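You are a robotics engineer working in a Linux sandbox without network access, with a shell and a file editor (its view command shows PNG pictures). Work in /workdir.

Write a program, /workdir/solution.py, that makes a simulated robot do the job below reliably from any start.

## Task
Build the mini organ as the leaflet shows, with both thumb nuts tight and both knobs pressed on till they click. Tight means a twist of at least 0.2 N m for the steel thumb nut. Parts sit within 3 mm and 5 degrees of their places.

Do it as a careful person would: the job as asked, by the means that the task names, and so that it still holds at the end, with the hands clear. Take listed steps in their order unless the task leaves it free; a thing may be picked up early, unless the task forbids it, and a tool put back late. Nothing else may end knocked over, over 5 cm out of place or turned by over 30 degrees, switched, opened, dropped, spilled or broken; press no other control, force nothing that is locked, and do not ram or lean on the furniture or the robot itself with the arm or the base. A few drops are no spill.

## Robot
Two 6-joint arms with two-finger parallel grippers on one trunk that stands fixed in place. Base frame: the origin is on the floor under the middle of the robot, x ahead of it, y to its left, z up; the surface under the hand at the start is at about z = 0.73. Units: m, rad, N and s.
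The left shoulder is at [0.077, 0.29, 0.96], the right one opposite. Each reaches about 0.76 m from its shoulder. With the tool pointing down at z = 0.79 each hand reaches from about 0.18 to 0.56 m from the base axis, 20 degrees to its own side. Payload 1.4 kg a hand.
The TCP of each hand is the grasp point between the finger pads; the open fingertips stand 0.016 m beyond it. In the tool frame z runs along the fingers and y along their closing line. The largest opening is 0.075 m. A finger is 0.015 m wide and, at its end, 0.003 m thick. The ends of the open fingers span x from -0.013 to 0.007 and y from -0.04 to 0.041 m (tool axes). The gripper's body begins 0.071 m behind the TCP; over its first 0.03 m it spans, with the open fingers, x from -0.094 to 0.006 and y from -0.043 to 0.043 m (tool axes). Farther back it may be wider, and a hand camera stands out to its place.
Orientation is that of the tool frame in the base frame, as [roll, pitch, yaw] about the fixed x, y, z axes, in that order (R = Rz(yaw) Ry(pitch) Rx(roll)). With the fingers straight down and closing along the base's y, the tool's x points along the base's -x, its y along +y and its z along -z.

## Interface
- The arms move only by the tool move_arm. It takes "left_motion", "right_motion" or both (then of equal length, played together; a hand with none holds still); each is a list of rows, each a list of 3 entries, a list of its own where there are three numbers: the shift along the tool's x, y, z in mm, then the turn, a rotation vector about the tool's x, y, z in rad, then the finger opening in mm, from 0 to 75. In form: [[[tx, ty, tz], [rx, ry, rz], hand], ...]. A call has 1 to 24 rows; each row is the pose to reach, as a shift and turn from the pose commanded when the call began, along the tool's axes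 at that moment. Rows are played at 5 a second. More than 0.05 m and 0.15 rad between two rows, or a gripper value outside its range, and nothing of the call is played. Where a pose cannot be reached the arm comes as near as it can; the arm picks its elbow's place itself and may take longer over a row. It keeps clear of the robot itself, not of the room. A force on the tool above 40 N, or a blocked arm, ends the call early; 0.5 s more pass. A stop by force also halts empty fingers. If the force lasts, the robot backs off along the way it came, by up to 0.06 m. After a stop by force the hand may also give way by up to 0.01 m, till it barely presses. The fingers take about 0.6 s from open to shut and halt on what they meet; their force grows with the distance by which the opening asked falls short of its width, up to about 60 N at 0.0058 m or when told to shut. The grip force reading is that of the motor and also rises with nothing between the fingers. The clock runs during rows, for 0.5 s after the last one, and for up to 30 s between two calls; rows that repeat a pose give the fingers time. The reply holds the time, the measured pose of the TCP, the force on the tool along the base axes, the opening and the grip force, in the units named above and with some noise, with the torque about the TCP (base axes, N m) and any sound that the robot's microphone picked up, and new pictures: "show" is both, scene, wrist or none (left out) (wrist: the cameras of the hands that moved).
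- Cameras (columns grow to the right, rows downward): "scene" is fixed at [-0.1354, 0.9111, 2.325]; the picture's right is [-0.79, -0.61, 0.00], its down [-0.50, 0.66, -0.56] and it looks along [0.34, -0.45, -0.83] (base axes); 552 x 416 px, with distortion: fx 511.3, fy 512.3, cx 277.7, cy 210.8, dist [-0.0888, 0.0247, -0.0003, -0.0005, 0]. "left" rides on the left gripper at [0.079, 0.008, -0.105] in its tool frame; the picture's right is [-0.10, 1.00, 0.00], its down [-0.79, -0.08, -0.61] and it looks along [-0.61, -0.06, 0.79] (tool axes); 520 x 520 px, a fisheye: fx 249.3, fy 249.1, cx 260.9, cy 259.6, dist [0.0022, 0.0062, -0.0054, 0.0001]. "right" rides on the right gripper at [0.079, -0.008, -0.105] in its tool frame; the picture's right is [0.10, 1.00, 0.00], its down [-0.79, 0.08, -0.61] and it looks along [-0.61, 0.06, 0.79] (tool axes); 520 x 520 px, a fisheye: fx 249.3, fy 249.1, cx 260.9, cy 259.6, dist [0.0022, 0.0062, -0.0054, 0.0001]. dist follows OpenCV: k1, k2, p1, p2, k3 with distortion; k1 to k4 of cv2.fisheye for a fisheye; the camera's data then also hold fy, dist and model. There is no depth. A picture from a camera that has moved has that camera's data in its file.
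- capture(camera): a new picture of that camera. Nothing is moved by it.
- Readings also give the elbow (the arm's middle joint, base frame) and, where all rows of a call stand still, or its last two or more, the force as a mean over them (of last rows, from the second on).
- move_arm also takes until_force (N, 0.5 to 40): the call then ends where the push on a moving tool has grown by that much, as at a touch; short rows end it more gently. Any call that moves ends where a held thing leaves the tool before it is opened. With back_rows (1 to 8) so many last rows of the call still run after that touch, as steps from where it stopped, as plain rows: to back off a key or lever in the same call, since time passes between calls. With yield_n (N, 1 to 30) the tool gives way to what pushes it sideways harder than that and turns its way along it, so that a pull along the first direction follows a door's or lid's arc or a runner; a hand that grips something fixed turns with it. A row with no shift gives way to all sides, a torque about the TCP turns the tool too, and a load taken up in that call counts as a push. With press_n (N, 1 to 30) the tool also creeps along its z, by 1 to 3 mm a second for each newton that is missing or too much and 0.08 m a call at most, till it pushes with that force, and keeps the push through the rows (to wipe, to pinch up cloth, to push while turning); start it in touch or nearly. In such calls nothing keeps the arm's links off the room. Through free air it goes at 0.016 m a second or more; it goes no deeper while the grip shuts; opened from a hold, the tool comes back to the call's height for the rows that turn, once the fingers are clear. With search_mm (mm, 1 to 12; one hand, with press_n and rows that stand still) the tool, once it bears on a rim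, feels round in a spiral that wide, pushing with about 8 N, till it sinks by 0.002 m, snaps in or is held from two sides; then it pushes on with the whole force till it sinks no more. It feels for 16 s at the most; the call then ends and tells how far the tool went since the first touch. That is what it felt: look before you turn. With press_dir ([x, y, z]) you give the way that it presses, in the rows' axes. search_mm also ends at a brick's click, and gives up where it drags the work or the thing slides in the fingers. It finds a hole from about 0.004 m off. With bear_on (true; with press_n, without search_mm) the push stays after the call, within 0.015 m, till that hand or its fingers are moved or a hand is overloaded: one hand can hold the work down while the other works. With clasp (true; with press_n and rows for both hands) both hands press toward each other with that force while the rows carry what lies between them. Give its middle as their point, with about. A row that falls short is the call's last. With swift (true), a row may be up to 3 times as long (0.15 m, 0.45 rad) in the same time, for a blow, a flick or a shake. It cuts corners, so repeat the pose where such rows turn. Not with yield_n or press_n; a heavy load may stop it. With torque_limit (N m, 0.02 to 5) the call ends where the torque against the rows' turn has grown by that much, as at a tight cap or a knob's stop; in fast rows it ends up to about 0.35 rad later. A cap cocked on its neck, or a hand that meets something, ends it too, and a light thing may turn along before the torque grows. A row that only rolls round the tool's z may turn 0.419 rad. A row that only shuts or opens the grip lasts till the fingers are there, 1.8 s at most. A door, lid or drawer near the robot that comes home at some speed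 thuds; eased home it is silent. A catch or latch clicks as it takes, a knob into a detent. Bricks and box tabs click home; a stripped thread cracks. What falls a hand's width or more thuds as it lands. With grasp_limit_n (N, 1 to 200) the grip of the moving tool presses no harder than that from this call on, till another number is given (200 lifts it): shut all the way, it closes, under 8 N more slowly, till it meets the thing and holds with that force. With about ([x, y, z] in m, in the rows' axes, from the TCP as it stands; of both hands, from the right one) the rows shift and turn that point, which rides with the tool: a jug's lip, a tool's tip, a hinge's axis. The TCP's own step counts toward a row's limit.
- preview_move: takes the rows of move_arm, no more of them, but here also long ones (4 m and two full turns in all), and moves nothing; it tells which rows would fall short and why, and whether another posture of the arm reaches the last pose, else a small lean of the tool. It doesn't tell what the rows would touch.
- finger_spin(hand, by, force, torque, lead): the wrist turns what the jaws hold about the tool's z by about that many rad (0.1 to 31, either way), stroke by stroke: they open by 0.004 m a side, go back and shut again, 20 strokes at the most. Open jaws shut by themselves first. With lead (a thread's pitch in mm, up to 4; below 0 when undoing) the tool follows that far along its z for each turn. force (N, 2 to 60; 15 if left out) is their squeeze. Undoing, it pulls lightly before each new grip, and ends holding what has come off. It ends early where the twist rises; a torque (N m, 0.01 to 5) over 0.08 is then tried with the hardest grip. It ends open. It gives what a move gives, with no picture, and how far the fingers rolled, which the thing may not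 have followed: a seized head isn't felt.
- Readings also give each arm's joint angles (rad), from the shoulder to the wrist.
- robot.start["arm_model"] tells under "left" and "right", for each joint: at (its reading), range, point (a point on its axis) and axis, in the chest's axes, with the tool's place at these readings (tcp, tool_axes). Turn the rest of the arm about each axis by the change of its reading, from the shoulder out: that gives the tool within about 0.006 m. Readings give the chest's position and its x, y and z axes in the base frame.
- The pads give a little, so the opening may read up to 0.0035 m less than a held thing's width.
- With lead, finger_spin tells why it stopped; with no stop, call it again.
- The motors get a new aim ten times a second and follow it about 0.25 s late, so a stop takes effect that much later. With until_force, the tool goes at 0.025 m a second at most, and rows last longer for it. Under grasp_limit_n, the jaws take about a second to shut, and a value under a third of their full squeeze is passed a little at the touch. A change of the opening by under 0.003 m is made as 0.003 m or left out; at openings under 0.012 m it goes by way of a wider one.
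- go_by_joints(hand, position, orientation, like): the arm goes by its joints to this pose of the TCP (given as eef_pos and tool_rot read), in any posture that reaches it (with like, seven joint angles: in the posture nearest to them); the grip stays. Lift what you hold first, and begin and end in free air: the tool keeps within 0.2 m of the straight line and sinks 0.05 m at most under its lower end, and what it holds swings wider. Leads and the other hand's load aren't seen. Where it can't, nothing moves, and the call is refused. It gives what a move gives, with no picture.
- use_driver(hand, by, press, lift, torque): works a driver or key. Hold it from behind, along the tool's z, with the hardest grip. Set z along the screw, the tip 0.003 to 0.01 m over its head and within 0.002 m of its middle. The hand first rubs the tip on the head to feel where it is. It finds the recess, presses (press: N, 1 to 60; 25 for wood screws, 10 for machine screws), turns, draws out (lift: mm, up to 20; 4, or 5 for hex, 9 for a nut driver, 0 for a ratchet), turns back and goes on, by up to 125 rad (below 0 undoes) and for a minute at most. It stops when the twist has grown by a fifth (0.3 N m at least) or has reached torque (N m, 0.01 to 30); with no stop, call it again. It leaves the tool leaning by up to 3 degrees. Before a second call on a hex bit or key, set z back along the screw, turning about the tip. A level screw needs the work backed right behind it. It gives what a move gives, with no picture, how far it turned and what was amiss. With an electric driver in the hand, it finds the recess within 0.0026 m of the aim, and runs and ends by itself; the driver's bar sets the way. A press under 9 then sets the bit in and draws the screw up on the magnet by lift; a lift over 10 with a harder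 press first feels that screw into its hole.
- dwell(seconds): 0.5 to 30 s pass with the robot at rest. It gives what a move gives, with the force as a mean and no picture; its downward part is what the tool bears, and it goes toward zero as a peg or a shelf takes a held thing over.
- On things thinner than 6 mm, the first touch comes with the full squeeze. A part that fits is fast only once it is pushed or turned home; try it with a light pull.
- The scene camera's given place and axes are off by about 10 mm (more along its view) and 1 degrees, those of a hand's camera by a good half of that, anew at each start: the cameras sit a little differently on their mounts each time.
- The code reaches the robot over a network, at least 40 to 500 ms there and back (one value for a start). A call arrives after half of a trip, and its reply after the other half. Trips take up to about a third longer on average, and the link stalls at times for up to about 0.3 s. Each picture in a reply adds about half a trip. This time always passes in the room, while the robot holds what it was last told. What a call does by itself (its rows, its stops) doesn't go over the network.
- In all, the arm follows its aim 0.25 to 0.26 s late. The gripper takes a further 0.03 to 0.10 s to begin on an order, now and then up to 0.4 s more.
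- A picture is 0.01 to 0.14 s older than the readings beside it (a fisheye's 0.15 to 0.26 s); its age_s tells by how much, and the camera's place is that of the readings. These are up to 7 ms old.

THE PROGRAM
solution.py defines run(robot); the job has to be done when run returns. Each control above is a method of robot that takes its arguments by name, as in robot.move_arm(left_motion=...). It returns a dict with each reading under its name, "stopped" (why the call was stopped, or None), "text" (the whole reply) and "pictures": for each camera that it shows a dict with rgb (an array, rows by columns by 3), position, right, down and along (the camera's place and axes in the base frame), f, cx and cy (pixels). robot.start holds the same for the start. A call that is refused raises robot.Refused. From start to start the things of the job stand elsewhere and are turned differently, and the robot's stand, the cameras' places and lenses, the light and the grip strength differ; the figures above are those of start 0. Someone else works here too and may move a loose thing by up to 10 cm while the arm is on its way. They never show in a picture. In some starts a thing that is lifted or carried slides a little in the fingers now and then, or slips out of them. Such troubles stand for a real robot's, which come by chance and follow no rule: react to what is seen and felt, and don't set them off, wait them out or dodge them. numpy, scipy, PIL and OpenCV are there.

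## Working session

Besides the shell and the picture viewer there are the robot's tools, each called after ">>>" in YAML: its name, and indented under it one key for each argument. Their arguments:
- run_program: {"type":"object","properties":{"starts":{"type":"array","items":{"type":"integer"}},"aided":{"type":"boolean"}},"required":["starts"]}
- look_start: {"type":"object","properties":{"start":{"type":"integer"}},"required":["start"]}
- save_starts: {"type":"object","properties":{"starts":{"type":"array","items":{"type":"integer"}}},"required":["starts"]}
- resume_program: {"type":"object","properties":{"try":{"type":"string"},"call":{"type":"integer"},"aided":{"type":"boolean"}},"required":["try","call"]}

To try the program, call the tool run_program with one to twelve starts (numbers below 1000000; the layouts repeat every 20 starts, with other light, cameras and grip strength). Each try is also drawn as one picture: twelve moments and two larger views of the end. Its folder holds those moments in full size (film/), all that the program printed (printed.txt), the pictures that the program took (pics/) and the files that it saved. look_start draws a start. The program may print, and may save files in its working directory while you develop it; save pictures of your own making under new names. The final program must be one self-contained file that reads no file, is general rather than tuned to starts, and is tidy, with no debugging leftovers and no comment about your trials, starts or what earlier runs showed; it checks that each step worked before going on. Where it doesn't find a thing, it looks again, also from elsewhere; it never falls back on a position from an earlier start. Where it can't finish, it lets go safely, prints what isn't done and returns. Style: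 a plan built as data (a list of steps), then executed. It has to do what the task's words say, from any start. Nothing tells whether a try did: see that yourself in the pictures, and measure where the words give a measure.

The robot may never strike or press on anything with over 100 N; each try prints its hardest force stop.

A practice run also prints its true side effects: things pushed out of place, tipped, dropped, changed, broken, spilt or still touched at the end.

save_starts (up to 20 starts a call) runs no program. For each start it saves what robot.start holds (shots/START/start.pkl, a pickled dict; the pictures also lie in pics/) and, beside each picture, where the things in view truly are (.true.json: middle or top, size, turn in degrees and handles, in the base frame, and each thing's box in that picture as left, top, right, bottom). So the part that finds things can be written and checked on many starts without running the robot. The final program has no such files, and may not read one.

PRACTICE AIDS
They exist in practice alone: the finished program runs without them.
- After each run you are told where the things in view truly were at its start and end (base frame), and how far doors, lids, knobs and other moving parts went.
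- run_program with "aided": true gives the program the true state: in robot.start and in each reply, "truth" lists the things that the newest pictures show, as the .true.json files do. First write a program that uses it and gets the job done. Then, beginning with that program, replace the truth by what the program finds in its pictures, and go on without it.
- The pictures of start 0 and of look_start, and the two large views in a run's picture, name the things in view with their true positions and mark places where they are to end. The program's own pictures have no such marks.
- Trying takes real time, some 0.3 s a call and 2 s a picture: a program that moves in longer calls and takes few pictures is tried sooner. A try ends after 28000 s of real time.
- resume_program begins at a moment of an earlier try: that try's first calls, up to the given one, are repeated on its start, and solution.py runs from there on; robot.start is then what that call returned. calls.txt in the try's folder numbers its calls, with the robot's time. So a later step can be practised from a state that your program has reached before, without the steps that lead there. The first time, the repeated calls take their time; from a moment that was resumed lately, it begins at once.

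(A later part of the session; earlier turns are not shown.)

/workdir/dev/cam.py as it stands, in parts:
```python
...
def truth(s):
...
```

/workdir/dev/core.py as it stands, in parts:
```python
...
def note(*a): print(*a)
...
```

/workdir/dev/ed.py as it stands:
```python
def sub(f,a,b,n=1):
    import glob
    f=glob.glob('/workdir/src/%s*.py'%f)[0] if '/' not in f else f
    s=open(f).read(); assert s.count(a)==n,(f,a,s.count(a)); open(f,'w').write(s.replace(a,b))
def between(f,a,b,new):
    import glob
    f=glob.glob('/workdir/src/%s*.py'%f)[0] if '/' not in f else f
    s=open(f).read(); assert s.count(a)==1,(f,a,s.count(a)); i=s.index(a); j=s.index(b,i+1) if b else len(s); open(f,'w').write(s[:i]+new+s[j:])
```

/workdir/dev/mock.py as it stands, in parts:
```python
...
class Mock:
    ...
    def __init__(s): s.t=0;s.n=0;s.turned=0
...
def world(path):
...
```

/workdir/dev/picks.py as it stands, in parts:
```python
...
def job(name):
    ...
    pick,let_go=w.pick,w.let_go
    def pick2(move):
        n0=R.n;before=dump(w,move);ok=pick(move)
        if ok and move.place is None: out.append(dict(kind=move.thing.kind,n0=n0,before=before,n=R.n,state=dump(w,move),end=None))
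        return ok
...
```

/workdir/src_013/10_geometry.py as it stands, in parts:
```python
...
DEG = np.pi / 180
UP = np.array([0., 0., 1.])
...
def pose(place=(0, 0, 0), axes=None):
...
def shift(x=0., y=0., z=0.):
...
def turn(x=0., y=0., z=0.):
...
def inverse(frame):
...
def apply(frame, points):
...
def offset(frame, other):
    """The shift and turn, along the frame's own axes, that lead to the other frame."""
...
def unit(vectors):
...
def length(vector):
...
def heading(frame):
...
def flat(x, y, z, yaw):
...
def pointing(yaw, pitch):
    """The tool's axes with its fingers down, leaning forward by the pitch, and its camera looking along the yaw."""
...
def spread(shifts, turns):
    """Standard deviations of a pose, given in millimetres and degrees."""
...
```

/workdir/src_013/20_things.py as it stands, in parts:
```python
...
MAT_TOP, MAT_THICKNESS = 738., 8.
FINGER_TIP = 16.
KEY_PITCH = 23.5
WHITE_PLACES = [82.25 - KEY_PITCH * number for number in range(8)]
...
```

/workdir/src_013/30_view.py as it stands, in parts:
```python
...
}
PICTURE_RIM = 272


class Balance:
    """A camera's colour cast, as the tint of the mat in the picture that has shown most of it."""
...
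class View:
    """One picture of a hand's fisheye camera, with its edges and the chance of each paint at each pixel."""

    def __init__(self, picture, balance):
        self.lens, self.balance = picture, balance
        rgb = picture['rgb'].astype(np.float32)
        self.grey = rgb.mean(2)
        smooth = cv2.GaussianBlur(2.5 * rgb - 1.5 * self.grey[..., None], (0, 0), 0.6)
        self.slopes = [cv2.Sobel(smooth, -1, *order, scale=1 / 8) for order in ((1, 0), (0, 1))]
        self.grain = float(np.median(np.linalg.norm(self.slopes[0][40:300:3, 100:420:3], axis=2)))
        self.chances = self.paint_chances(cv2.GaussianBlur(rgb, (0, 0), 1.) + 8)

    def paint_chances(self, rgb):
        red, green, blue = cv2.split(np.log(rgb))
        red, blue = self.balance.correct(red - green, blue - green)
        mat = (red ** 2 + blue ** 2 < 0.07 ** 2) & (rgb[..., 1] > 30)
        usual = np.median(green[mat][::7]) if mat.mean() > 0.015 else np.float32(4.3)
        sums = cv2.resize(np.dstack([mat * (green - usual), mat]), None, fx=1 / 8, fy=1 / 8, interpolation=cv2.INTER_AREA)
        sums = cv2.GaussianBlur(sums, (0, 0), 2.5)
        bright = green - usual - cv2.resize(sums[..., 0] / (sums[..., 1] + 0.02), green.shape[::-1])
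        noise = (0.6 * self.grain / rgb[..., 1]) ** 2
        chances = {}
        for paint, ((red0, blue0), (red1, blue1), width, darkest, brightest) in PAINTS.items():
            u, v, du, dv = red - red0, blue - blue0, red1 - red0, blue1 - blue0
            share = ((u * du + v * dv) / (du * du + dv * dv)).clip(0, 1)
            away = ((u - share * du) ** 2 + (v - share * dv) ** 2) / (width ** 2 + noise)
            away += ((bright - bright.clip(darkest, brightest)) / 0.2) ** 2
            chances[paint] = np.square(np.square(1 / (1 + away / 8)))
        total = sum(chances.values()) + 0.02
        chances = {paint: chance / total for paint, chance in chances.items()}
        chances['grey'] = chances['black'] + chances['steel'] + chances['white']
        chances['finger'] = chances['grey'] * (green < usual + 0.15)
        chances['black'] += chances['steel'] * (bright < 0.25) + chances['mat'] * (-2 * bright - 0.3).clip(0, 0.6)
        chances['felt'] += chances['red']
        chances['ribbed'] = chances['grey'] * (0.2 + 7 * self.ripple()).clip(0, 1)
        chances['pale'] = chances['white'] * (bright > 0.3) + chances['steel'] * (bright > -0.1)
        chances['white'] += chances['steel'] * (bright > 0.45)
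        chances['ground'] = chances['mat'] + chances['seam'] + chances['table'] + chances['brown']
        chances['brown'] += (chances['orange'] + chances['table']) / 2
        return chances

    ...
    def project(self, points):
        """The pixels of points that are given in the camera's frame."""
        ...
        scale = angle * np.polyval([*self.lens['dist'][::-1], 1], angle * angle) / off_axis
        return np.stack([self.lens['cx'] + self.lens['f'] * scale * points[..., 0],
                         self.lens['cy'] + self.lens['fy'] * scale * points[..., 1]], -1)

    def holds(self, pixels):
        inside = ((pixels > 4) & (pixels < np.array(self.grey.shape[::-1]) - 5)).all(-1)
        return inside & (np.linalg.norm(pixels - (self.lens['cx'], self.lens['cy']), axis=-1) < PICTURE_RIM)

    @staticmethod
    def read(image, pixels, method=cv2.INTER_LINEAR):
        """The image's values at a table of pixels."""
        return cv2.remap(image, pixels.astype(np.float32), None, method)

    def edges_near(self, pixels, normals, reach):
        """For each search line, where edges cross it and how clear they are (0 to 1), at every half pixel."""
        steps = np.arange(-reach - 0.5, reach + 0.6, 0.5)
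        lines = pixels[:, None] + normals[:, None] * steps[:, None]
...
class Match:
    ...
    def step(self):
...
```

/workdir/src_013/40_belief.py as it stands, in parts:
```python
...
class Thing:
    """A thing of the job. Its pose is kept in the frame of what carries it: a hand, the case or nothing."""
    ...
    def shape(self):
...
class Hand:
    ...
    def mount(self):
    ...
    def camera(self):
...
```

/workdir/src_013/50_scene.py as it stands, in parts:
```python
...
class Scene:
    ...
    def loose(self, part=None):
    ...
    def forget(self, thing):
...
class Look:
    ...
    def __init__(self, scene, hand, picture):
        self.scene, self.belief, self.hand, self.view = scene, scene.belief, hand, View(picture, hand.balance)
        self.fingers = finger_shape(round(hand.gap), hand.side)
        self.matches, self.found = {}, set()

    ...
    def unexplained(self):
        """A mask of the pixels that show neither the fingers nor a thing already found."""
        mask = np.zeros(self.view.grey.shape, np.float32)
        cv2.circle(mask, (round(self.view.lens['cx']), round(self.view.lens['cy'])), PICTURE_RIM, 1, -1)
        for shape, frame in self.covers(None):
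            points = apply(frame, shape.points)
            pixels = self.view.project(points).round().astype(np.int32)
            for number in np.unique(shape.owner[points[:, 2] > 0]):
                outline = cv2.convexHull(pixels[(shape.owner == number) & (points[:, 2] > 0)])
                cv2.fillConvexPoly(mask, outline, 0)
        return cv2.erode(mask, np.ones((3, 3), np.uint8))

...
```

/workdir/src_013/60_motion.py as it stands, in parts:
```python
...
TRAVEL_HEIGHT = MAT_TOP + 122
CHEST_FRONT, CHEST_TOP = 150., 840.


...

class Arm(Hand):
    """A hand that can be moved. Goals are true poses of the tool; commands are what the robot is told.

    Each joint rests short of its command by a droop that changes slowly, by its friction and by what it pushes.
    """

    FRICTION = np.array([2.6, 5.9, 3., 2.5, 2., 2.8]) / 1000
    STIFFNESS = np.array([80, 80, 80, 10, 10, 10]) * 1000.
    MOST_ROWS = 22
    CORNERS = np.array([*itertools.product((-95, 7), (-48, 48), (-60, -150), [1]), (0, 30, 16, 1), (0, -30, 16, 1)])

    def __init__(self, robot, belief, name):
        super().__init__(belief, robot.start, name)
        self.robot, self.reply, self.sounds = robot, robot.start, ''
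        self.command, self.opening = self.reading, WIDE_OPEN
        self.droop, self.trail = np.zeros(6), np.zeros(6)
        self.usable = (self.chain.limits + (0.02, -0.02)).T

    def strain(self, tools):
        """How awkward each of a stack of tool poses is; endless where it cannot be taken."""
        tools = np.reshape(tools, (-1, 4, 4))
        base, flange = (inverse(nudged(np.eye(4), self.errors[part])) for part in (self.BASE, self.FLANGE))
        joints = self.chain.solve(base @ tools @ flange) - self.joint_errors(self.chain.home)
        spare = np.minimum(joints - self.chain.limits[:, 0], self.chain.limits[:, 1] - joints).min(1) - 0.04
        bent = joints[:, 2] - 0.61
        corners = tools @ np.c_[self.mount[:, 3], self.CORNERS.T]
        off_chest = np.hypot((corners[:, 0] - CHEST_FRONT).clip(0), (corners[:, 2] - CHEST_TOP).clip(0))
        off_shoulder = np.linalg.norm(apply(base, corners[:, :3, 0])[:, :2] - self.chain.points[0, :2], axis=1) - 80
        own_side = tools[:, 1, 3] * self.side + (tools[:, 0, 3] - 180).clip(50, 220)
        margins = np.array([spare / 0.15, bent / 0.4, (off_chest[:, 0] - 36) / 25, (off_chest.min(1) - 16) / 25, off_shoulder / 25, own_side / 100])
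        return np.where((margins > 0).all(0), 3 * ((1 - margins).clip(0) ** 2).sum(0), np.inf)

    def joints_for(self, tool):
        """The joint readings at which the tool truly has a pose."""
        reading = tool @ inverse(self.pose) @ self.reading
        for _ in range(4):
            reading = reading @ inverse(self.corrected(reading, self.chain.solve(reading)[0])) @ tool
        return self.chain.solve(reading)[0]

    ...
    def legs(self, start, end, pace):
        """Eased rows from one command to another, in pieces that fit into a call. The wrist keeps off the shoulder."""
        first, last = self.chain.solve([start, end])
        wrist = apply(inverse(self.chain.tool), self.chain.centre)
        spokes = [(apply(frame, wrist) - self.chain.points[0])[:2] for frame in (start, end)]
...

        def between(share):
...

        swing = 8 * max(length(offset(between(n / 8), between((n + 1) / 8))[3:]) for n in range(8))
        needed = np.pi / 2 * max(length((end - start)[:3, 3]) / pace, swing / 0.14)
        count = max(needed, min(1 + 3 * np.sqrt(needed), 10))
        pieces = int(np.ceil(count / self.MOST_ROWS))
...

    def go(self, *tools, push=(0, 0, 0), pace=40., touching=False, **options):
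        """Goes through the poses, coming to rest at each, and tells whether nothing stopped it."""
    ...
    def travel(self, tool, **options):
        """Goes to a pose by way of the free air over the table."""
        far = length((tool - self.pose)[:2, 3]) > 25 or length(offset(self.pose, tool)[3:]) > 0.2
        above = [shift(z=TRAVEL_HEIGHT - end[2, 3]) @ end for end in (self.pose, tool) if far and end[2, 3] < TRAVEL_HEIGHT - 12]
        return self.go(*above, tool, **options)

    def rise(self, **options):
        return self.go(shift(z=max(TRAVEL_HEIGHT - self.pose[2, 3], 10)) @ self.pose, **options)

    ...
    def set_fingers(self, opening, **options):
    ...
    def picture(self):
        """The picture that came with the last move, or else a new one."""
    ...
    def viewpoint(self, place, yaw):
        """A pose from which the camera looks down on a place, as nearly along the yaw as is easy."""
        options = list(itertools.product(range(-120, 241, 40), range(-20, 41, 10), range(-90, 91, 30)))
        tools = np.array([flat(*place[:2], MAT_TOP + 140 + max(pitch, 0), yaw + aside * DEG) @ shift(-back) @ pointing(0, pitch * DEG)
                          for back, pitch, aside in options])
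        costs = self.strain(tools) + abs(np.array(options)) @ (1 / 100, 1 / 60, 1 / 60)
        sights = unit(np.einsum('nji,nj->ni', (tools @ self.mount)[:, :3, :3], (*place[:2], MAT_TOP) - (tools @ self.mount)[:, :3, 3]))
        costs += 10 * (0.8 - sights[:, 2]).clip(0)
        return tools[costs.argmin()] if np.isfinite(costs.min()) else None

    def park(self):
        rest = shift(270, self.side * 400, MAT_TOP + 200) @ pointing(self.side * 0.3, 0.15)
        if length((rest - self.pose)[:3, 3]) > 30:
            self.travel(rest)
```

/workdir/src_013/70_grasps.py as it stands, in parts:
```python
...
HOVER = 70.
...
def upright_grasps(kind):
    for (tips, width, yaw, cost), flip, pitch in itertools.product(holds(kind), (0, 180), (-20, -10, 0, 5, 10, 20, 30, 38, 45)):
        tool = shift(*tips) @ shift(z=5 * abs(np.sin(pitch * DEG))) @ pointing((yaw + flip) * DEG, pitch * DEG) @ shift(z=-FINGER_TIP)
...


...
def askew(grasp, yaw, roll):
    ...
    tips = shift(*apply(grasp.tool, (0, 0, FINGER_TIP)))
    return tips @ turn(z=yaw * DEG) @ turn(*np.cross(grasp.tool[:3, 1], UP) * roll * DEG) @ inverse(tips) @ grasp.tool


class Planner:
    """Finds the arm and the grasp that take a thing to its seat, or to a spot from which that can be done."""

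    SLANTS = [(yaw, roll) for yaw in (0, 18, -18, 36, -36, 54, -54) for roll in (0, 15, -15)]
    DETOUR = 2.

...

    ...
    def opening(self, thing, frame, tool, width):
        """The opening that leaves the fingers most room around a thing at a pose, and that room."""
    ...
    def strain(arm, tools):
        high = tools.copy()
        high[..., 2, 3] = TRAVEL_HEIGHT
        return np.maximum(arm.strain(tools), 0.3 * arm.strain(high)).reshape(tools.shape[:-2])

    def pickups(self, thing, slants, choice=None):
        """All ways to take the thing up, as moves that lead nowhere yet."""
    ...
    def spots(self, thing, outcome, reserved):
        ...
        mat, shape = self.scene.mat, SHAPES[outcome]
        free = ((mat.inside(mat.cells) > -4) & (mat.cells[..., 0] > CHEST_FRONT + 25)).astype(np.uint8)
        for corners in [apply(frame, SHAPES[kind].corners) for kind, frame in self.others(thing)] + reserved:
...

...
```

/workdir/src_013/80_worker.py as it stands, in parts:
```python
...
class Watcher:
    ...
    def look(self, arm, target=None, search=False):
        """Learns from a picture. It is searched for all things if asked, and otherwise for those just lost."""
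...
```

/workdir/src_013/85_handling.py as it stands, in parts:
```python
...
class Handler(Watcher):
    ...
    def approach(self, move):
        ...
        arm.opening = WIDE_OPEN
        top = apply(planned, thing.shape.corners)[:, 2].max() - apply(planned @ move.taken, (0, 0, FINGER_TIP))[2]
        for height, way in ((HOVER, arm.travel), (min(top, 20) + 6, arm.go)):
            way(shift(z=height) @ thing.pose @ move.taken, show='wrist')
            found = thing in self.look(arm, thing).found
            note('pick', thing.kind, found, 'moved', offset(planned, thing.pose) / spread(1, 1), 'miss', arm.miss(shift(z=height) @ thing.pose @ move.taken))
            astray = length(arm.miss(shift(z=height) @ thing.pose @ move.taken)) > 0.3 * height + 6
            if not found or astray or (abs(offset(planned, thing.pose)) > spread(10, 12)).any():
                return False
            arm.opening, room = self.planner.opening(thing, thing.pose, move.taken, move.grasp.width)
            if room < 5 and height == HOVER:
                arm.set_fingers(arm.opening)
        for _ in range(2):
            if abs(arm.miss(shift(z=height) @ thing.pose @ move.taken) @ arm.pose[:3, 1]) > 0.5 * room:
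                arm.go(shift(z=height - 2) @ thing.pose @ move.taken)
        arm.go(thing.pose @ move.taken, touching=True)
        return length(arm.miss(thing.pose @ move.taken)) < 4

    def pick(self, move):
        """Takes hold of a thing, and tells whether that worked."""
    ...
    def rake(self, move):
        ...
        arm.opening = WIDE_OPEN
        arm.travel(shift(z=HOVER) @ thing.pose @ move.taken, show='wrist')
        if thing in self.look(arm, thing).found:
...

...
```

```bash
cd /workdir/dev; cat > e20.py <<'E'
from ed import *
sub('20',"""FINGER_TIP = 16.
""","""CHEST_FRONT, CHEST_SIDE, CHEST_TOP = 160., 430., 860.
FINGER_TIP = 16.
""")
sub('30',"""PICTURE_RIM = 272
""","""PICTURE_RIM = 272
CHEST_CORNERS = [(x, y * (CHEST_SIDE + 25), CHEST_TOP) for x, y in ((-100, 1), (CHEST_FRONT + 8, 1), (CHEST_FRONT + 8, -1), (-100, -1))]
CHEST_RIM = np.vstack([np.linspace(CHEST_CORNERS[n - 1], CHEST_CORNERS[n], 120) for n in range(4)])
""")
sub('30',"""    def __init__(self, picture, balance):
        self.lens, self.balance = picture, balance
        rgb = picture['rgb'].astype(np.float32)
        self.grey = rgb.mean(2)
""","""    def __init__(self, picture, balance, camera):
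        self.lens, self.balance = picture, balance
        rgb = picture['rgb'].astype(np.float32)
        self.grey = rgb.mean(2)
        self.open = self.open_pixels(camera)
""")
sub('30',"""    def paint_chances(self, rgb):
""","""    def open_pixels(self, camera):
        \"\"\"A mask of the pixels that lie inside the picture's rim and do not show the robot's chest.\"\"\"
        mask = np.zeros_like(self.grey)
        cv2.circle(mask, (round(self.lens['cx']), round(self.lens['cy'])), PICTURE_RIM, 1, -1)
        cv2.rectangle(mask, (0, 0, *mask.shape[::-1]), 0, 8)
        if camera[2, 3] > CHEST_TOP + 10:
            cv2.fillPoly(mask, [self.project(apply(inverse(camera), CHEST_RIM)).astype(np.int32)], 0)
        return mask

    def paint_chances(self, rgb):
""")
between('30',"    def holds(self, pixels):","    @staticmethod","""    def holds(self, pixels):
        pixels = pixels.astype(int).clip(0, np.array(self.open.shape[::-1]) - 1)
        return self.open[pixels[..., 1], pixels[..., 0]] > 0

""")
sub('50',"""        self.scene, self.belief, self.hand, self.view = scene, scene.belief, hand, View(picture, hand.balance)
""","""        self.scene, self.belief, self.hand = scene, scene.belief, hand
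        self.view = View(picture, hand.balance, hand.camera)
""")
sub('50',"""        \"\"\"A mask of the pixels that show neither the fingers nor a thing already found.\"\"\"
        mask = np.zeros(self.view.grey.shape, np.float32)
        cv2.circle(mask, (round(self.view.lens['cx']), round(self.view.lens['cy'])), PICTURE_RIM, 1, -1)
""","""        \"\"\"A mask of the pixels that show neither the robot nor a thing already found.\"\"\"
        mask = self.view.open.copy()
""")
sub('60',"""CHEST_FRONT, CHEST_TOP = 150., 840.
""","")
sub('60',"""class Arm(Hand):""","""def aloft(tools):
    \"\"\"The tool poses at the height where a hand, with what it holds, passes over the work and the robot's chest.\"\"\"
    high = np.array(tools)
    high[..., 2, 3] = TRAVEL_HEIGHT + (0.6 * (CHEST_FRONT + 130 - high[..., 0, 3])).clip(0, 42)
    return high


class Arm(Hand):""")
sub('60',"""    CORNERS = np.array([*itertools.product((-95, 7), (-48, 48), (-60, -150), [1]), (0, 30, 16, 1), (0, -30, 16, 1)])
""","""    # The outline of the open gripper, from levels of z, half the width and the values of x.
    OUTLINE = np.array([(x, side * y, z, 1) for z, y, xs in ((16, 40, (7, -6)), (-13, 45, (7, -28)), (-55, 62, (7, -66)), (-70, 45, (-95,)),
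                                                             (-105, 45, (7, -95)), (-150, 40, (7, -95))) for x in xs for side in (1, -1)])
""")
between('60',"        corners = tools @ np.c_","    def joints_for","""        x, y, z, _ = (tools @ np.c_[self.mount[:, 3], self.OUTLINE.T]).transpose(1, 0, 2)
        radii = np.r_[26, np.zeros(len(self.OUTLINE))]
        off_chest = np.maximum(np.hypot((x - CHEST_FRONT).clip(0), (z - CHEST_TOP).clip(0)), abs(y) - CHEST_SIDE) - radii - 10
        off_shoulder = np.hypot(x - self.chain.points[0, 0], y - self.chain.points[0, 1]) - radii - 74
        own_side = tools[:, 1, 3] * self.side + (tools[:, 0, 3] - 180).clip(50, 220)
        margins = np.array([spare / 0.15, bent / 0.4, off_chest.min(1) / 15, off_shoulder.min(1) / 20, own_side / 100])
        return np.where((margins > 0).all(0), 3 * ((1 - margins).clip(0) ** 2).sum(0), np.inf)

""")
sub('60',"""        swing = 8 * max(length(offset(between(n / 8), between((n + 1) / 8))[3:]) for n in range(8))
        needed = np.pi / 2 * max(length((end - start)[:3, 3]) / pace, swing / 0.14)
""","""        marks = [between(share) for share in np.linspace(0, 1, 17)]
        needed = 16 * np.pi / 2 * max(max(length(step[:3]) / pace, length(step[3:]) / 0.14) for step in map(offset, marks, marks[1:]))
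""")
sub('60',"""        above = [shift(z=TRAVEL_HEIGHT - end[2, 3]) @ end for end in (self.pose, tool) if far and end[2, 3] < TRAVEL_HEIGHT - 12]
""","""        above = [aloft(end) for end in (self.pose, tool) if far and end[2, 3] < aloft(end)[2, 3] - 12]
""")
sub('60',"max(TRAVEL_HEIGHT - self.pose[2, 3], 10)","max((aloft(self.pose) - self.pose)[2, 3], 10)")
between('60',"        options = list(itertools.product(range(-120, 241, 40)","    def park","""        options = list(itertools.product(range(-120, 241, 40), range(-20, 41, 10), range(-90, 91, 30)))
        tools = np.array([flat(*place[:2], 0, yaw + aside * DEG) @ shift(-back) @ pointing(0, pitch * DEG) for back, pitch, aside in options])
        tools[:, 2, 3] = np.maximum(aloft(tools)[:, 2, 3], [MAT_TOP + 140 + max(option[1], 0) for option in options])
        cameras = tools @ self.mount
        eyes = cameras[:, :3, 3]
        ahead = (unit((*place[:2], MAT_TOP) - eyes) * cameras[:, :3, 2]).sum(1)
        hidden_up_to = eyes[:, 0] + (CHEST_FRONT + 8 - eyes[:, 0]) * (eyes[:, 2] - MAT_TOP) / (eyes[:, 2] - CHEST_TOP)
        costs = self.strain(tools) + abs(np.array(options)) @ (1 / 100, 1 / 60, 1 / 60) + 10 * (0.8 - ahead).clip(0)
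        costs += (hidden_up_to - max(place[0] - 80, CHEST_FRONT - 5)).clip(0) / 8
        return tools[costs.argmin()] if np.isfinite(costs.min()) else None

""")
sub('70',"""        high = tools.copy()
        high[..., 2, 3] = TRAVEL_HEIGHT
        return np.maximum(arm.strain(tools), 0.3 * arm.strain(high)).reshape(tools.shape[:-2])
""","""        return np.maximum(arm.strain(tools), 0.5 * arm.strain(aloft(tools))).reshape(tools.shape[:-2])
""")
sub('70',"(-20, -10, 0, 5, 10, 20, 30, 38, 45)","(-30, -20, -10, 0, 5, 10, 20, 30, 38, 45)")
E
python e20.py; cat > t20.py <<'E'
# which front places can be picked from and looked at
from mock import *
r,w=world(sorted(glob.glob('/workdir/runs/013_start49/snap*'))[0])
for t in w.scene.loose(): w.scene.forget(t)
for kind,yaws in (('black key',(90,60,0)),('knob',(0,)),('C/F key',(90,0)),('strip',(0,))):
  for yaw in yaws:
    print(kind,yaw)
    for x in (175,187,200,215,230,250):
        row=[]
        for y in (0,100,180,240,300,370,440):
            t=Thing(w.belief,kind,flat(x,y,MAT_TOP,yaw*DEG),spread(1,1));w.scene.things.append(t)
            a=w.planner.pickups(t,Planner.SLANTS[:1]);b=w.planner.pickups(t,Planner.SLANTS[1:])
            row.append('%4.1f/%4.1f'%(min([m.cost for m in a],default=np.inf),min([m.cost for m in b],default=np.inf)));w.scene.forget(t)
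        print('  ',x,' '.join(row))
for x in (180,220,300):
    for y in (0,100,200,300,400,480):
        T=w.arms[0].viewpoint((x,y),0);print(x,y,T is not None and (T[:3,3].round(),(T@w.arms[0].mount)[:3,3].round(),round(heading(T)/DEG),round(np.arcsin(-T[2,0])/DEG)))
E
python t20.py
```

```text
black key 90Traceback (most recent call last):
  File "/workdir/dev/t20.py", line 13, in <module>
    row.append('%4.1f/%4.1f'%(min([m.cost for m in a],default=np.inf),min([m.cost for m in b],default=np.inf)));w.scene.forget(t)
                                                                                                                ~~~~~~~~~~~~~~^^^
  File "/workdir/src/50_scene.py", line 82, in forget
    self.last_loss = thing.pose[:3, 3] if thing.sure else self.last_loss
                                          ^^^^^^^^^^
  File "/workdir/src/40_belief.py", line 124, in sure
    return length(np.ptp(self.seen_from, axis=0)) > 55
                  ~~~~~~^^^^^^^^^^^^^^^^^^^^^^^^
    return _methods._ptp(a, axis=axis, out=out, **kwargs)
           ~~~~~~~~~~~~~^^^^^^^^^^^^^^^^^^^^^^^^^^^^^^^^^
    umr_maximum(a, axis, None, out, keepdims),
    ~~~~~~~~~~~^^^^^^^^^^^^^^^^^^^^^^^^^^^^^^
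ValueError: zero-size array to reduction operation maximum which has no identity
```

```bash
cd /workdir/dev; sed -i 's/w.scene.things.append(t)/w.scene.things.append(t);t.seen_from=[UP]/' t20.py; python t20.py
```

```text
black key 90
   175  inf/ inf  inf/ inf  inf/ inf  inf/ inf  inf/ inf  inf/ inf  inf/ 2.5
   187  inf/ inf  inf/ inf  inf/ inf  inf/ inf  inf/ inf  inf/ inf  3.4/ 2.2
   200  inf/ 9.9  inf/ inf  inf/ 9.4  inf/ 9.4  inf/ 9.4  inf/ 9.4  1.7/ 2.2
   215  inf/ 3.7  inf/ 3.1  inf/ 3.1  inf/ 3.1  inf/ 3.1  inf/ 3.1  1.1/ 2.2
   230  inf/ 1.9  inf/ 1.3  inf/ 1.3  inf/ 1.3  inf/ 1.3  inf/ 1.3  0.3/ 1.3
   250  0.3/ 1.4  0.0/ 1.3  0.0/ 1.3  0.0/ 1.3  0.0/ 1.3  0.0/ 1.3  0.0/ 1.3
black key 60
   175  inf/ 9.8  inf/ inf  inf/ 7.4  inf/ 7.4  inf/ 7.4  inf/ 7.4  0.8/ 1.9
   187  inf/ 5.2  inf/ 6.7  inf/ 5.0  inf/ 4.8  inf/ 4.8  inf/ 4.8  0.6/ 1.6
   200  2.2/ 2.8  2.1/ 2.7  2.1/ 2.7  2.1/ 2.7  2.1/ 2.7  1.9/ 2.7  0.5/ 1.6
   215  1.3/ 2.4  1.2/ 2.0  1.2/ 2.0  1.2/ 2.0  1.2/ 2.0  1.2/ 2.0  0.4/ 1.5
   230  0.9/ 1.8  0.3/ 1.4  0.3/ 1.4  0.3/ 1.4  0.3/ 1.4  0.3/ 1.4  0.3/ 1.4
   250  0.3/ 1.4  0.2/ 1.3  0.2/ 1.3  0.2/ 1.3  0.2/ 1.3  0.2/ 1.3  0.2/ 1.3
black key 0
   175  inf/ 5.8  2.6/ 5.0  inf/ 4.8  1.8/ 3.2  1.5/ 2.9  1.5/ 2.9  1.5/ 2.2
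   187  1.5/ 4.0  0.7/ 2.5  0.7/ 2.6  0.7/ 2.6  1.1/ 2.3  0.7/ 2.2  0.7/ 1.6
   200  1.2/ 2.7  0.5/ 2.0  0.5/ 2.0  0.5/ 2.0  0.5/ 1.7  0.5/ 1.7  0.5/ 1.3
   215  1.2/ 2.7  0.5/ 2.0  0.5/ 1.7  0.5/ 1.7  0.5/ 1.7  0.5/ 1.7  0.5/ 1.3
   230  0.9/ 2.2  0.3/ 1.7  0.3/ 1.7  0.3/ 1.7  0.3/ 1.7  0.3/ 1.7  0.3/ 1.3
   250  0.5/ 1.7  0.3/ 1.6  0.3/ 1.6  0.3/ 1.6  0.3/ 1.6  0.3/ 1.6  0.3/ 1.3
knob 0
   175  inf/ inf  inf/ inf  inf/ inf  inf/ inf  inf/ inf  inf/ inf  inf/ 4.5
   187  inf/ inf  inf/ 7.1  inf/ inf  inf/ 7.0  inf/ 7.1  inf/ 6.9  inf/ 5.3
   200  inf/ 9.2  3.7/ 6.4  4.4/ 7.9  4.0/ 5.4  3.7/ 4.7  3.7/ 4.7  2.5/ 3.1
   215  4.1/ 6.2  4.2/ 3.7  3.0/ 3.7  2.5/ 3.7  2.5/ 3.7  2.5/ 3.7  0.7/ 1.9
   230  2.1/ 3.8  1.3/ 3.2  1.3/ 3.2  1.3/ 3.2  1.3/ 3.2  1.3/ 3.2  0.0/ 1.5
   250  0.3/ 1.8  0.0/ 1.5  0.0/ 1.5  0.0/ 1.5  0.0/ 1.5  0.0/ 1.5  0.0/ 1.5
C/F key 90
   175  inf/ inf  inf/ inf  inf/ inf  inf/ inf  inf/ inf  inf/ inf  1.6/ 2.4
   187  inf/ inf  inf/ inf  inf/ inf  inf/ inf  inf/ inf  inf/ inf  1.6/ 2.1
   200  inf/ inf  inf/ inf  inf/ inf  inf/ inf  inf/ inf  inf/ 7.6  1.6/ 2.1
   215  inf/ 4.3  inf/ 4.0  inf/ 4.0  inf/ 4.0  inf/ 4.0  inf/ 4.0  0.7/ 2.1
   230  inf/ 1.9  inf/ 1.4  inf/ 1.4  inf/ 1.4  inf/ 1.4  1.6/ 1.4  0.5/ 1.4
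   250  0.1/ 1.5  0.1/ 1.4  0.1/ 1.4  0.0/ 1.4  0.0/ 1.4  0.0/ 1.4  0.0/ 1.4
C/F key 0
   175  4.0/ 4.6  1.4/ 3.9  3.5/ 3.9  1.4/ 2.9  1.4/ 2.9  1.4/ 2.9  1.4/ 2.1
   187  1.7/ 3.2  1.4/ 2.7  1.4/ 3.2  1.0/ 2.7  1.0/ 2.7  1.0/ 2.7  1.0/ 2.0
   200  3.1/ 2.9  1.2/ 2.8  1.6/ 4.6  0.9/ 2.5  0.9/ 2.5  0.9/ 2.5  0.9/ 1.5
   215  1.3/ 2.8  0.8/ 2.6  1.0/ 2.6  0.6/ 2.4  0.6/ 2.0  0.6/ 2.0  0.6/ 1.4
   230  1.8/ 2.4  0.6/ 2.6  1.1/ 2.3  0.5/ 1.9  0.5/ 1.9  0.5/ 1.9  0.5/ 1.4
   250  0.8/ 2.0  0.4/ 1.8  0.5/ 1.7  0.4/ 1.7  0.4/ 1.7  0.4/ 1.7  0.4/ 1.4
strip 0
   175  inf/ inf  inf/ inf  inf/ inf  inf/ inf  inf/ inf  inf/ inf  1.5/ 2.8
   187  inf/ inf  inf/ inf  inf/ inf  inf/ inf  inf/ inf  inf/ inf  1.5/ 2.3
   200  inf/ inf  inf/ inf  inf/ inf  inf/ inf  inf/ inf  inf/ inf  1.5/ 2.1
   215  inf/ inf  inf/ inf  inf/ inf  inf/ inf  inf/ inf  inf/ inf  0.7/ 2.1
   230  inf/ inf  inf/ inf  inf/ 2.5  inf/ inf  inf/ inf  1.5/ inf  0.3/ 1.8
   250  0.3/ 1.8  0.0/ 1.5  0.0/ 1.5  0.0/ 1.5  0.0/ 1.5  0.0/ 1.5  0.0/ 1.5
180 0 (array([260.,   0., 878.]), array([193.,   9., 996.]), 180, -10)
180 100 (array([260., 100., 878.]), array([193., 109., 996.]), 180, -10)
180 200 (array([260., 200., 878.]), array([193., 209., 996.]), 180, -10)
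180 300 (array([260., 300., 878.]), array([193., 309., 996.]), 180, -10)
180 400 (array([260., 400., 878.]), array([193., 409., 996.]), 180, -10)
180 480 (array([260., 480., 878.]), array([193., 489., 996.]), 180, -10)
220 0 (array([260.,   0., 878.]), array([193.,   9., 996.]), 180, -10)
220 100 (array([260., 100., 878.]), array([193., 109., 996.]), 180, -10)
220 200 (array([260., 200., 878.]), array([193., 209., 996.]), 180, -10)
220 300 (array([260., 300., 878.]), array([193., 309., 996.]), 180, -10)
220 400 (array([260., 400., 878.]), array([193., 409., 996.]), 180, -10)
220 480 (array([260., 480., 878.]), array([193., 489., 996.]), 180, -10)
300 0 (array([300.,   0., 878.]), array([213.,   9., 983.]), 180, 0)
300 100 (array([300., 100., 878.]), array([213., 109., 983.]), 180, 0)
300 200 (array([300., 200., 878.]), array([213., 209., 983.]), 180, 0)
300 300 (array([300., 300., 878.]), array([213., 309., 983.]), 180, 0)
300 400 (array([300., 400., 878.]), array([213., 409., 983.]), 180, 0)
300 480 (array([300., 480., 878.]), array([213., 489., 983.]), 180, 0)
```

```bash
cd /workdir/dev; cat > e21.py <<'E'
from ed import *
between('60',"def aloft(tools):","class Arm","""def aloft(tools, most=1000.):
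    \"\"\"The tool poses lifted to where a hand and its load pass over the work, or by so much on the way there.

    Near the robot's chest the way leads outward and higher, and fingers that point back at it are turned down.
    \"\"\"
    high = np.array(tools).reshape(-1, 4, 4)
    x, z = high[:, 0, 3], high[:, 2, 3]
    outward = (CHEST_FRONT + 100 - x).clip(0)
    rise = (TRAVEL_HEIGHT + 0.3 * (CHEST_FRONT + 200 - x - outward).clip(0) - z).clip(1)
    share = (most / rise).clip(0, 1)
    angles = share * (np.arcsin(-high[:, 0, 2]) - 10 * DEG).clip(0)
    high[:, :3, :3] = Rotation.from_rotvec(np.outer(angles, (0, -1, 0))).as_matrix() @ high[:, :3, :3]
    x += share * outward
    z += share * rise
    return high.reshape(np.shape(tools))


""")
between('60',"    # The outline of the open gripper","    def __init__","""    # The outline of the open gripper, from levels of z, half the width and the values of x.
    LEVELS = [(16, 40, (7, -6)), (2, 42, (7, -17)), (-13, 45, (7, -28)), (-27, 51, (7, -41)), (-41, 56, (7, -54)),
              (-57, 62, (7, -66)), (-70, 45, (-95,)), (-105, 45, (7, -95)), (-150, 40, (7, -95))]
    OUTLINE = np.array([(x, side * y, z, 1) for z, y, xs in LEVELS for x in xs for side in (1, -1)])

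""")
sub('60',"""        off_chest = np.maximum(np.hypot((x - CHEST_FRONT).clip(0), (z - CHEST_TOP).clip(0)), abs(y) - CHEST_SIDE) - radii - 10
""","""        over_or_under = np.maximum(z - CHEST_TOP, CHEST_BOTTOM - z).clip(0)
        off_chest = np.maximum(np.hypot((x - CHEST_FRONT).clip(0), over_or_under), abs(y) - CHEST_SIDE - 20) - radii - 9
""")
sub('20',"CHEST_FRONT, CHEST_SIDE, CHEST_TOP = 160., 430., 860.","CHEST_FRONT, CHEST_SIDE, CHEST_BOTTOM, CHEST_TOP = 160., 430., 800., 860.")
sub('60',"self.go(shift(z=max((aloft(self.pose) - self.pose)[2, 3], 10)) @ self.pose, **options)","self.go(aloft(shift(z=10) @ self.pose), **options)")
sub('60',"""        tools = np.array([flat(*place[:2], 0, yaw + aside * DEG) @ shift(-back) @ pointing(0, pitch * DEG) for back, pitch, aside in options])
        tools[:, 2, 3] = np.maximum(aloft(tools)[:, 2, 3], [MAT_TOP + 140 + max(option[1], 0) for option in options])
""","""        tools = aloft([flat(*place[:2], MAT_TOP + 139 + max(pitch, 0), yaw + aside * DEG) @ shift(-back) @ pointing(0, pitch * DEG)
                       for back, pitch, aside in options])
""")
sub('60',"""        hidden_up_to = eyes[:, 0] + (CHEST_FRONT + 8 - eyes[:, 0]) * (eyes[:, 2] - MAT_TOP) / (eyes[:, 2] - CHEST_TOP)
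""","")
sub('60',"""        costs += (hidden_up_to - max(place[0] - 80, CHEST_FRONT - 5)).clip(0) / 8
""","""        costs += (CHEST_FRONT + 20 - eyes[:, 0]).clip(0) / 8
""")
sub('60',"range(-120, 241, 40), range(-20, 41, 10)","range(-80, 241, 40), range(-10, 41, 10)")
sub('70',"(-30, -20, -10, 0, 5, 10, 20, 30, 38, 45)","(-37, -30, -20, -10, 0, 5, 10, 20, 30, 38, 45)")
sub('70',"""    return tips @ turn(z=yaw * DEG) @ turn(*np.cross(grasp.tool[:3, 1], UP) * roll * DEG) @ inverse(tips) @ grasp.tool
""","""    lift = shift(z=max((grasp.width / 2 + 6) * abs(roll) * DEG + 0.8 - tips[2, 3], 0))
    return lift @ tips @ turn(z=yaw * DEG) @ turn(*np.cross(grasp.tool[:3, 1], UP) * roll * DEG) @ inverse(tips) @ grasp.tool
""")
sub('70',"for roll in (0, 15, -15)]","for roll in (0, 8, -8, 17, -17)]")
sub('70',"CHEST_FRONT + 25","CHEST_FRONT + 35")
between('85',"        top = apply(planned,","    def pick","""        top = apply(planned, thing.shape.corners)[:, 2].max() - apply(planned @ move.taken, (0, 0, FINGER_TIP))[2]
        near = move.taken @ shift(z=(min(top, 20) + 6) / (planned @ move.taken)[2, 2])
        for way, tool, height in ((arm.travel, move.taken, HOVER), (arm.go, near, 0)):
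            way(aloft(thing.pose @ tool, height), show='wrist')
            found, miss = thing in self.look(arm, thing).found, arm.miss(aloft(thing.pose @ tool, height))
            note('pick', thing.kind, found, 'moved', offset(planned, thing.pose) / spread(1, 1), 'miss', miss)
            if not found or length(miss) > 0.2 * height + 13 or (abs(offset(planned, thing.pose)) > spread(10, 12)).any():
                return False
            arm.opening, room = self.planner.opening(thing, thing.pose, move.taken, move.grasp.width)
            if room < 5 and height:
                arm.set_fingers(arm.opening)
        for _ in range(2):
            if abs(arm.miss(thing.pose @ near) @ arm.pose[:3, 1]) > 0.5 * room:
                arm.go(thing.pose @ near @ shift(z=2))
        arm.go(thing.pose @ move.taken, touching=True)
        return length(arm.miss(thing.pose @ move.taken)) < 4

""")
sub('85',"arm.travel(shift(z=HOVER) @ thing.pose @ move.taken, show='wrist')","arm.travel(aloft(thing.pose @ move.taken, HOVER), show='wrist')")
E
python e21.py; sed -i 's/(175,187,200,215,230,250)/(178,187,197,206,215,226,238)/; s/(0,100,180,240,300,370,440)/(0,100,180,300,370)/' t20.py; python t20.py | paste - - ; python - <<'E'
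import cam
for s in range(20):
    T=cam.truth(s);c=[t for t in T if 'case' in t['name']][0]
    print(s,'case',[round(v*1000) for v in c['centre'][:2]],[(t['name'][-9:],round(t['centre'][0]*1000),round(t['centre'][1]*1000),round(t['yaw']+90)) for t in T if t['centre'][0]<.24])
E
grep -h " shut " ../runs/01[0-3]_*/notes.txt | sed 's/\[/ /; s/\]/ /' | awk '($9>6||$9<-6||$7>6||$7<-6)' | head
```

```text
black key 90	   178  inf/ inf  inf/ inf  inf/ 9.3  inf/ 9.3  inf/ 7.4
   187  inf/10.2  inf/ inf  inf/ 7.4  inf/ 7.4  inf/ 7.4	   197  inf/ 5.9  inf/ 5.7  inf/ 5.7  inf/ 5.7  inf/ 5.7
   206  inf/ 4.1  inf/ 3.4  inf/ 3.4  inf/ 3.4  inf/ 3.4	   215  inf/ 2.8  inf/ 2.1  inf/ 2.1  inf/ 2.1  inf/ 2.1
   226  inf/ 2.1  inf/ 1.4  inf/ 1.4  inf/ 1.4  inf/ 1.4	   238  1.4/ 1.1  0.9/ 0.7  0.9/ 0.7  0.9/ 0.7  0.9/ 0.7
black key 60	   178  inf/ 4.7  inf/ 4.7  inf/ 3.3  inf/ 3.3  inf/ 3.3
   187  inf/ 3.6  inf/ 3.0  inf/ 3.0  inf/ 3.0  4.1/ 3.0	   197  2.5/ 2.5  2.3/ 2.4  1.8/ 2.1  1.8/ 2.1  1.8/ 2.1
   206  1.6/ 2.0  1.4/ 1.9  1.4/ 1.9  1.4/ 1.9  1.4/ 1.9	   215  1.3/ 1.7  1.2/ 1.3  0.8/ 1.2  0.8/ 1.2  0.8/ 1.2
   226  1.0/ 1.6  0.4/ 0.9  0.4/ 0.9  0.4/ 0.9  0.4/ 0.9	   238  0.7/ 1.1  0.2/ 0.9  0.2/ 0.9  0.2/ 0.9  0.2/ 0.9
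black key 0	   178  1.4/ 2.2  0.6/ 1.4  0.7/ 1.4  0.6/ 1.3  0.6/ 1.3
   187  1.3/ 2.2  0.6/ 1.2  0.6/ 1.4  0.6/ 1.3  0.6/ 1.2	   197  1.2/ 1.9  0.5/ 1.2  0.5/ 1.2  0.5/ 1.2  0.5/ 1.2
   206  1.2/ 1.8  0.5/ 1.2  0.5/ 1.2  0.5/ 1.2  0.5/ 1.2	   215  1.2/ 1.9  0.5/ 1.2  0.5/ 1.2  0.5/ 1.2  0.5/ 1.2
   226  1.1/ 1.7  0.4/ 1.1  0.4/ 1.1  0.4/ 1.1  0.4/ 1.1	   238  0.7/ 1.4  0.3/ 1.0  0.3/ 1.0  0.3/ 1.0  0.3/ 1.0
knob 0	   178  inf/ inf  inf/ inf  5.0/ 4.6  4.0/ 4.6  4.0/ 4.6
   187  inf/ inf  4.6/ 6.6  3.9/ 5.8  3.1/ 3.8  3.1/ 3.8	   197  5.3/ inf  3.5/ 4.9  4.5/ 4.4  3.0/ 3.2  3.0/ 3.2
   206  5.7/ 4.4  3.2/ 3.6  3.3/ 3.6  2.5/ 3.2  2.5/ 3.2	   215  3.8/ 2.7  3.8/ 2.0  3.0/ 2.0  2.5/ 2.0  2.5/ 2.0
   226  2.4/ 1.8  1.7/ 1.1  1.7/ 1.1  1.7/ 1.1  1.7/ 1.1	   238  1.2/ 1.1  0.7/ 0.7  0.7/ 0.7  0.7/ 0.7  0.7/ 0.7
C/F key 90	   178  inf/ inf  inf/ inf  inf/11.6  inf/11.6  inf/ 5.8
   187  inf/ inf  inf/ inf  inf/ 9.6  inf/ 9.6  inf/ 5.1	   197  inf/ 7.5  inf/ 7.1  inf/ 7.9  inf/ 7.9  inf/ 3.7
   206  inf/ 4.5  inf/ 4.2  inf/ 4.2  inf/ 4.3  inf/ 3.7	   215  inf/ 3.1  inf/ 2.8  inf/ 2.8  inf/ 2.8  inf/ 2.8
   226  inf/ 2.1  inf/ 1.6  inf/ 1.6  inf/ 1.6  inf/ 1.6	   238  1.8/ 0.9  1.7/ 0.8  1.7/ 0.8  1.6/ 0.7  1.6/ 0.7
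C/F key 0	   178  2.9/ 3.5  1.4/ 2.7  2.2/ 3.2  1.0/ 1.7  1.0/ 1.7
   187  1.7/ 2.4  1.3/ 2.0  1.3/ 2.0  0.9/ 1.6  0.9/ 1.6	   197  3.2/ 2.2  1.2/ 1.9  1.5/ 1.9  0.7/ 1.4  0.7/ 1.4
   206  2.0/ 2.7  0.9/ 1.8  1.7/ 2.8  0.6/ 1.3  0.6/ 1.3	   215  1.3/ 2.0  0.8/ 1.6  0.9/ 1.6  0.6/ 1.3  0.6/ 1.3
   226  1.9/ 1.5  0.7/ 1.4  1.0/ 1.4  0.5/ 1.2  0.5/ 1.2	   238  1.1/ 1.8  0.6/ 1.4  0.8/ 1.5  0.5/ 1.2  0.5/ 1.2
strip 0	   178  inf/ inf  inf/ inf  inf/ inf  inf/ inf  inf/ inf
   187  inf/ inf  inf/ inf  inf/ inf  inf/ inf  inf/ 6.3	   197  inf/ inf  inf/ inf  inf/ inf  inf/ inf  inf/ 4.9
   206  inf/ inf  inf/ inf  inf/ inf  inf/ inf  inf/ 4.9	   215  inf/ 2.6  inf/ 2.1  inf/ 2.1  inf/ 2.1  inf/ 2.1
   226  inf/ 2.0  inf/ 1.5  inf/ 1.5  inf/ 1.5  inf/ 1.5	   238  1.3/ 1.1  0.9/ 0.7  0.9/ 0.7  0.9/ 0.7  0.9/ 0.7
180 0 (array([260.,   0., 890.]), array([ 193.,    9., 1008.]), 180, -10)	180 100 (array([260., 100., 890.]), array([ 193.,  109., 1008.]), 180, -10)
180 200 (array([260., 200., 890.]), array([ 193.,  209., 1008.]), 180, -10)	180 300 (array([260., 300., 890.]), array([ 193.,  309., 1008.]), 180, -10)
180 400 (array([260., 400., 890.]), array([ 193.,  409., 1008.]), 180, -10)	180 480 (array([260., 480., 890.]), array([ 193.,  489., 1008.]), 180, -10)
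220 0 (array([260.,   0., 890.]), array([ 193.,    9., 1008.]), 180, -10)	220 100 (array([260., 100., 890.]), array([ 193.,  109., 1008.]), 180, -10)
220 200 (array([260., 200., 890.]), array([ 193.,  209., 1008.]), 180, -10)	220 300 (array([260., 300., 890.]), array([ 193.,  309., 1008.]), 180, -10)
220 400 (array([260., 400., 890.]), array([ 193.,  409., 1008.]), 180, -10)	220 480 (array([260., 480., 890.]), array([ 193.,  489., 1008.]), 180, -10)
300 0 (array([300.,   0., 878.]), array([213.,   9., 983.]), 180, 0)	300 100 (array([300., 100., 878.]), array([213., 109., 983.]), 180, 0)
300 200 (array([300., 200., 878.]), array([213., 209., 983.]), 180, 0)	300 300 (array([300., 300., 878.]), array([213., 309., 983.]), 180, 0)
300 400 (array([300., 400., 878.]), array([213., 409., 983.]), 180, 0)	300 480 (array([300., 480., 878.]), array([213., 489., 983.]), 180, 0)
0 case [494, 24] []
1 case [393, 77] [('white key', 206, 182, 270), ('black key', 217, -335, 42), ('act strip', 238, 77, 0)]
2 case [535, 23] []
3 case [535, -27] []
4 case [438, -31] []
5 case [391, 71] [('black key', 239, -246, 2), ('act strip', 236, 18, 17)]
6 case [435, -77] []
7 case [435, -77] []
8 case [385, 73] [('white key', 238, 237, -8), ('black key', 187, 114, 111), ('black key', 212, -297, 181), ('black key', 236, -246, 2), ('act strip', 230, 73, 0)]
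9 case [399, 69] [('black key', 197, 91, 269)]
10 case [485, -27] []
11 case [385, 123] [('black key', 222, 51, 170), ('black key', 236, -100, 1), ('black key', 236, -148, -1), ('black key', 227, -290, 44), ('act strip', 219, 190, -25)]
12 case [385, 23] [('white key', 234, 325, 164), ('black key', 236, -152, -2), ('black key', 219, -292, 17), ('black key', 236, -248, -1), ('black key', 229, -390, 181), ('act strip', 230, 23, 0)]
13 case [435, 23] []
14 case [385, -27] [('black key', 236, -202, -2), ('black key', 236, -250, 1), ('black key', 236, -298, -1), ('black key', 215, -425, 128), ('act strip', 231, -89, -20)]
15 case [535, 73] []
16 case [397, -21] [('act strip', 224, -44, 9)]
17 case [485, 73] []
18 case [535, 73] []
19 case [487, 26] []
```

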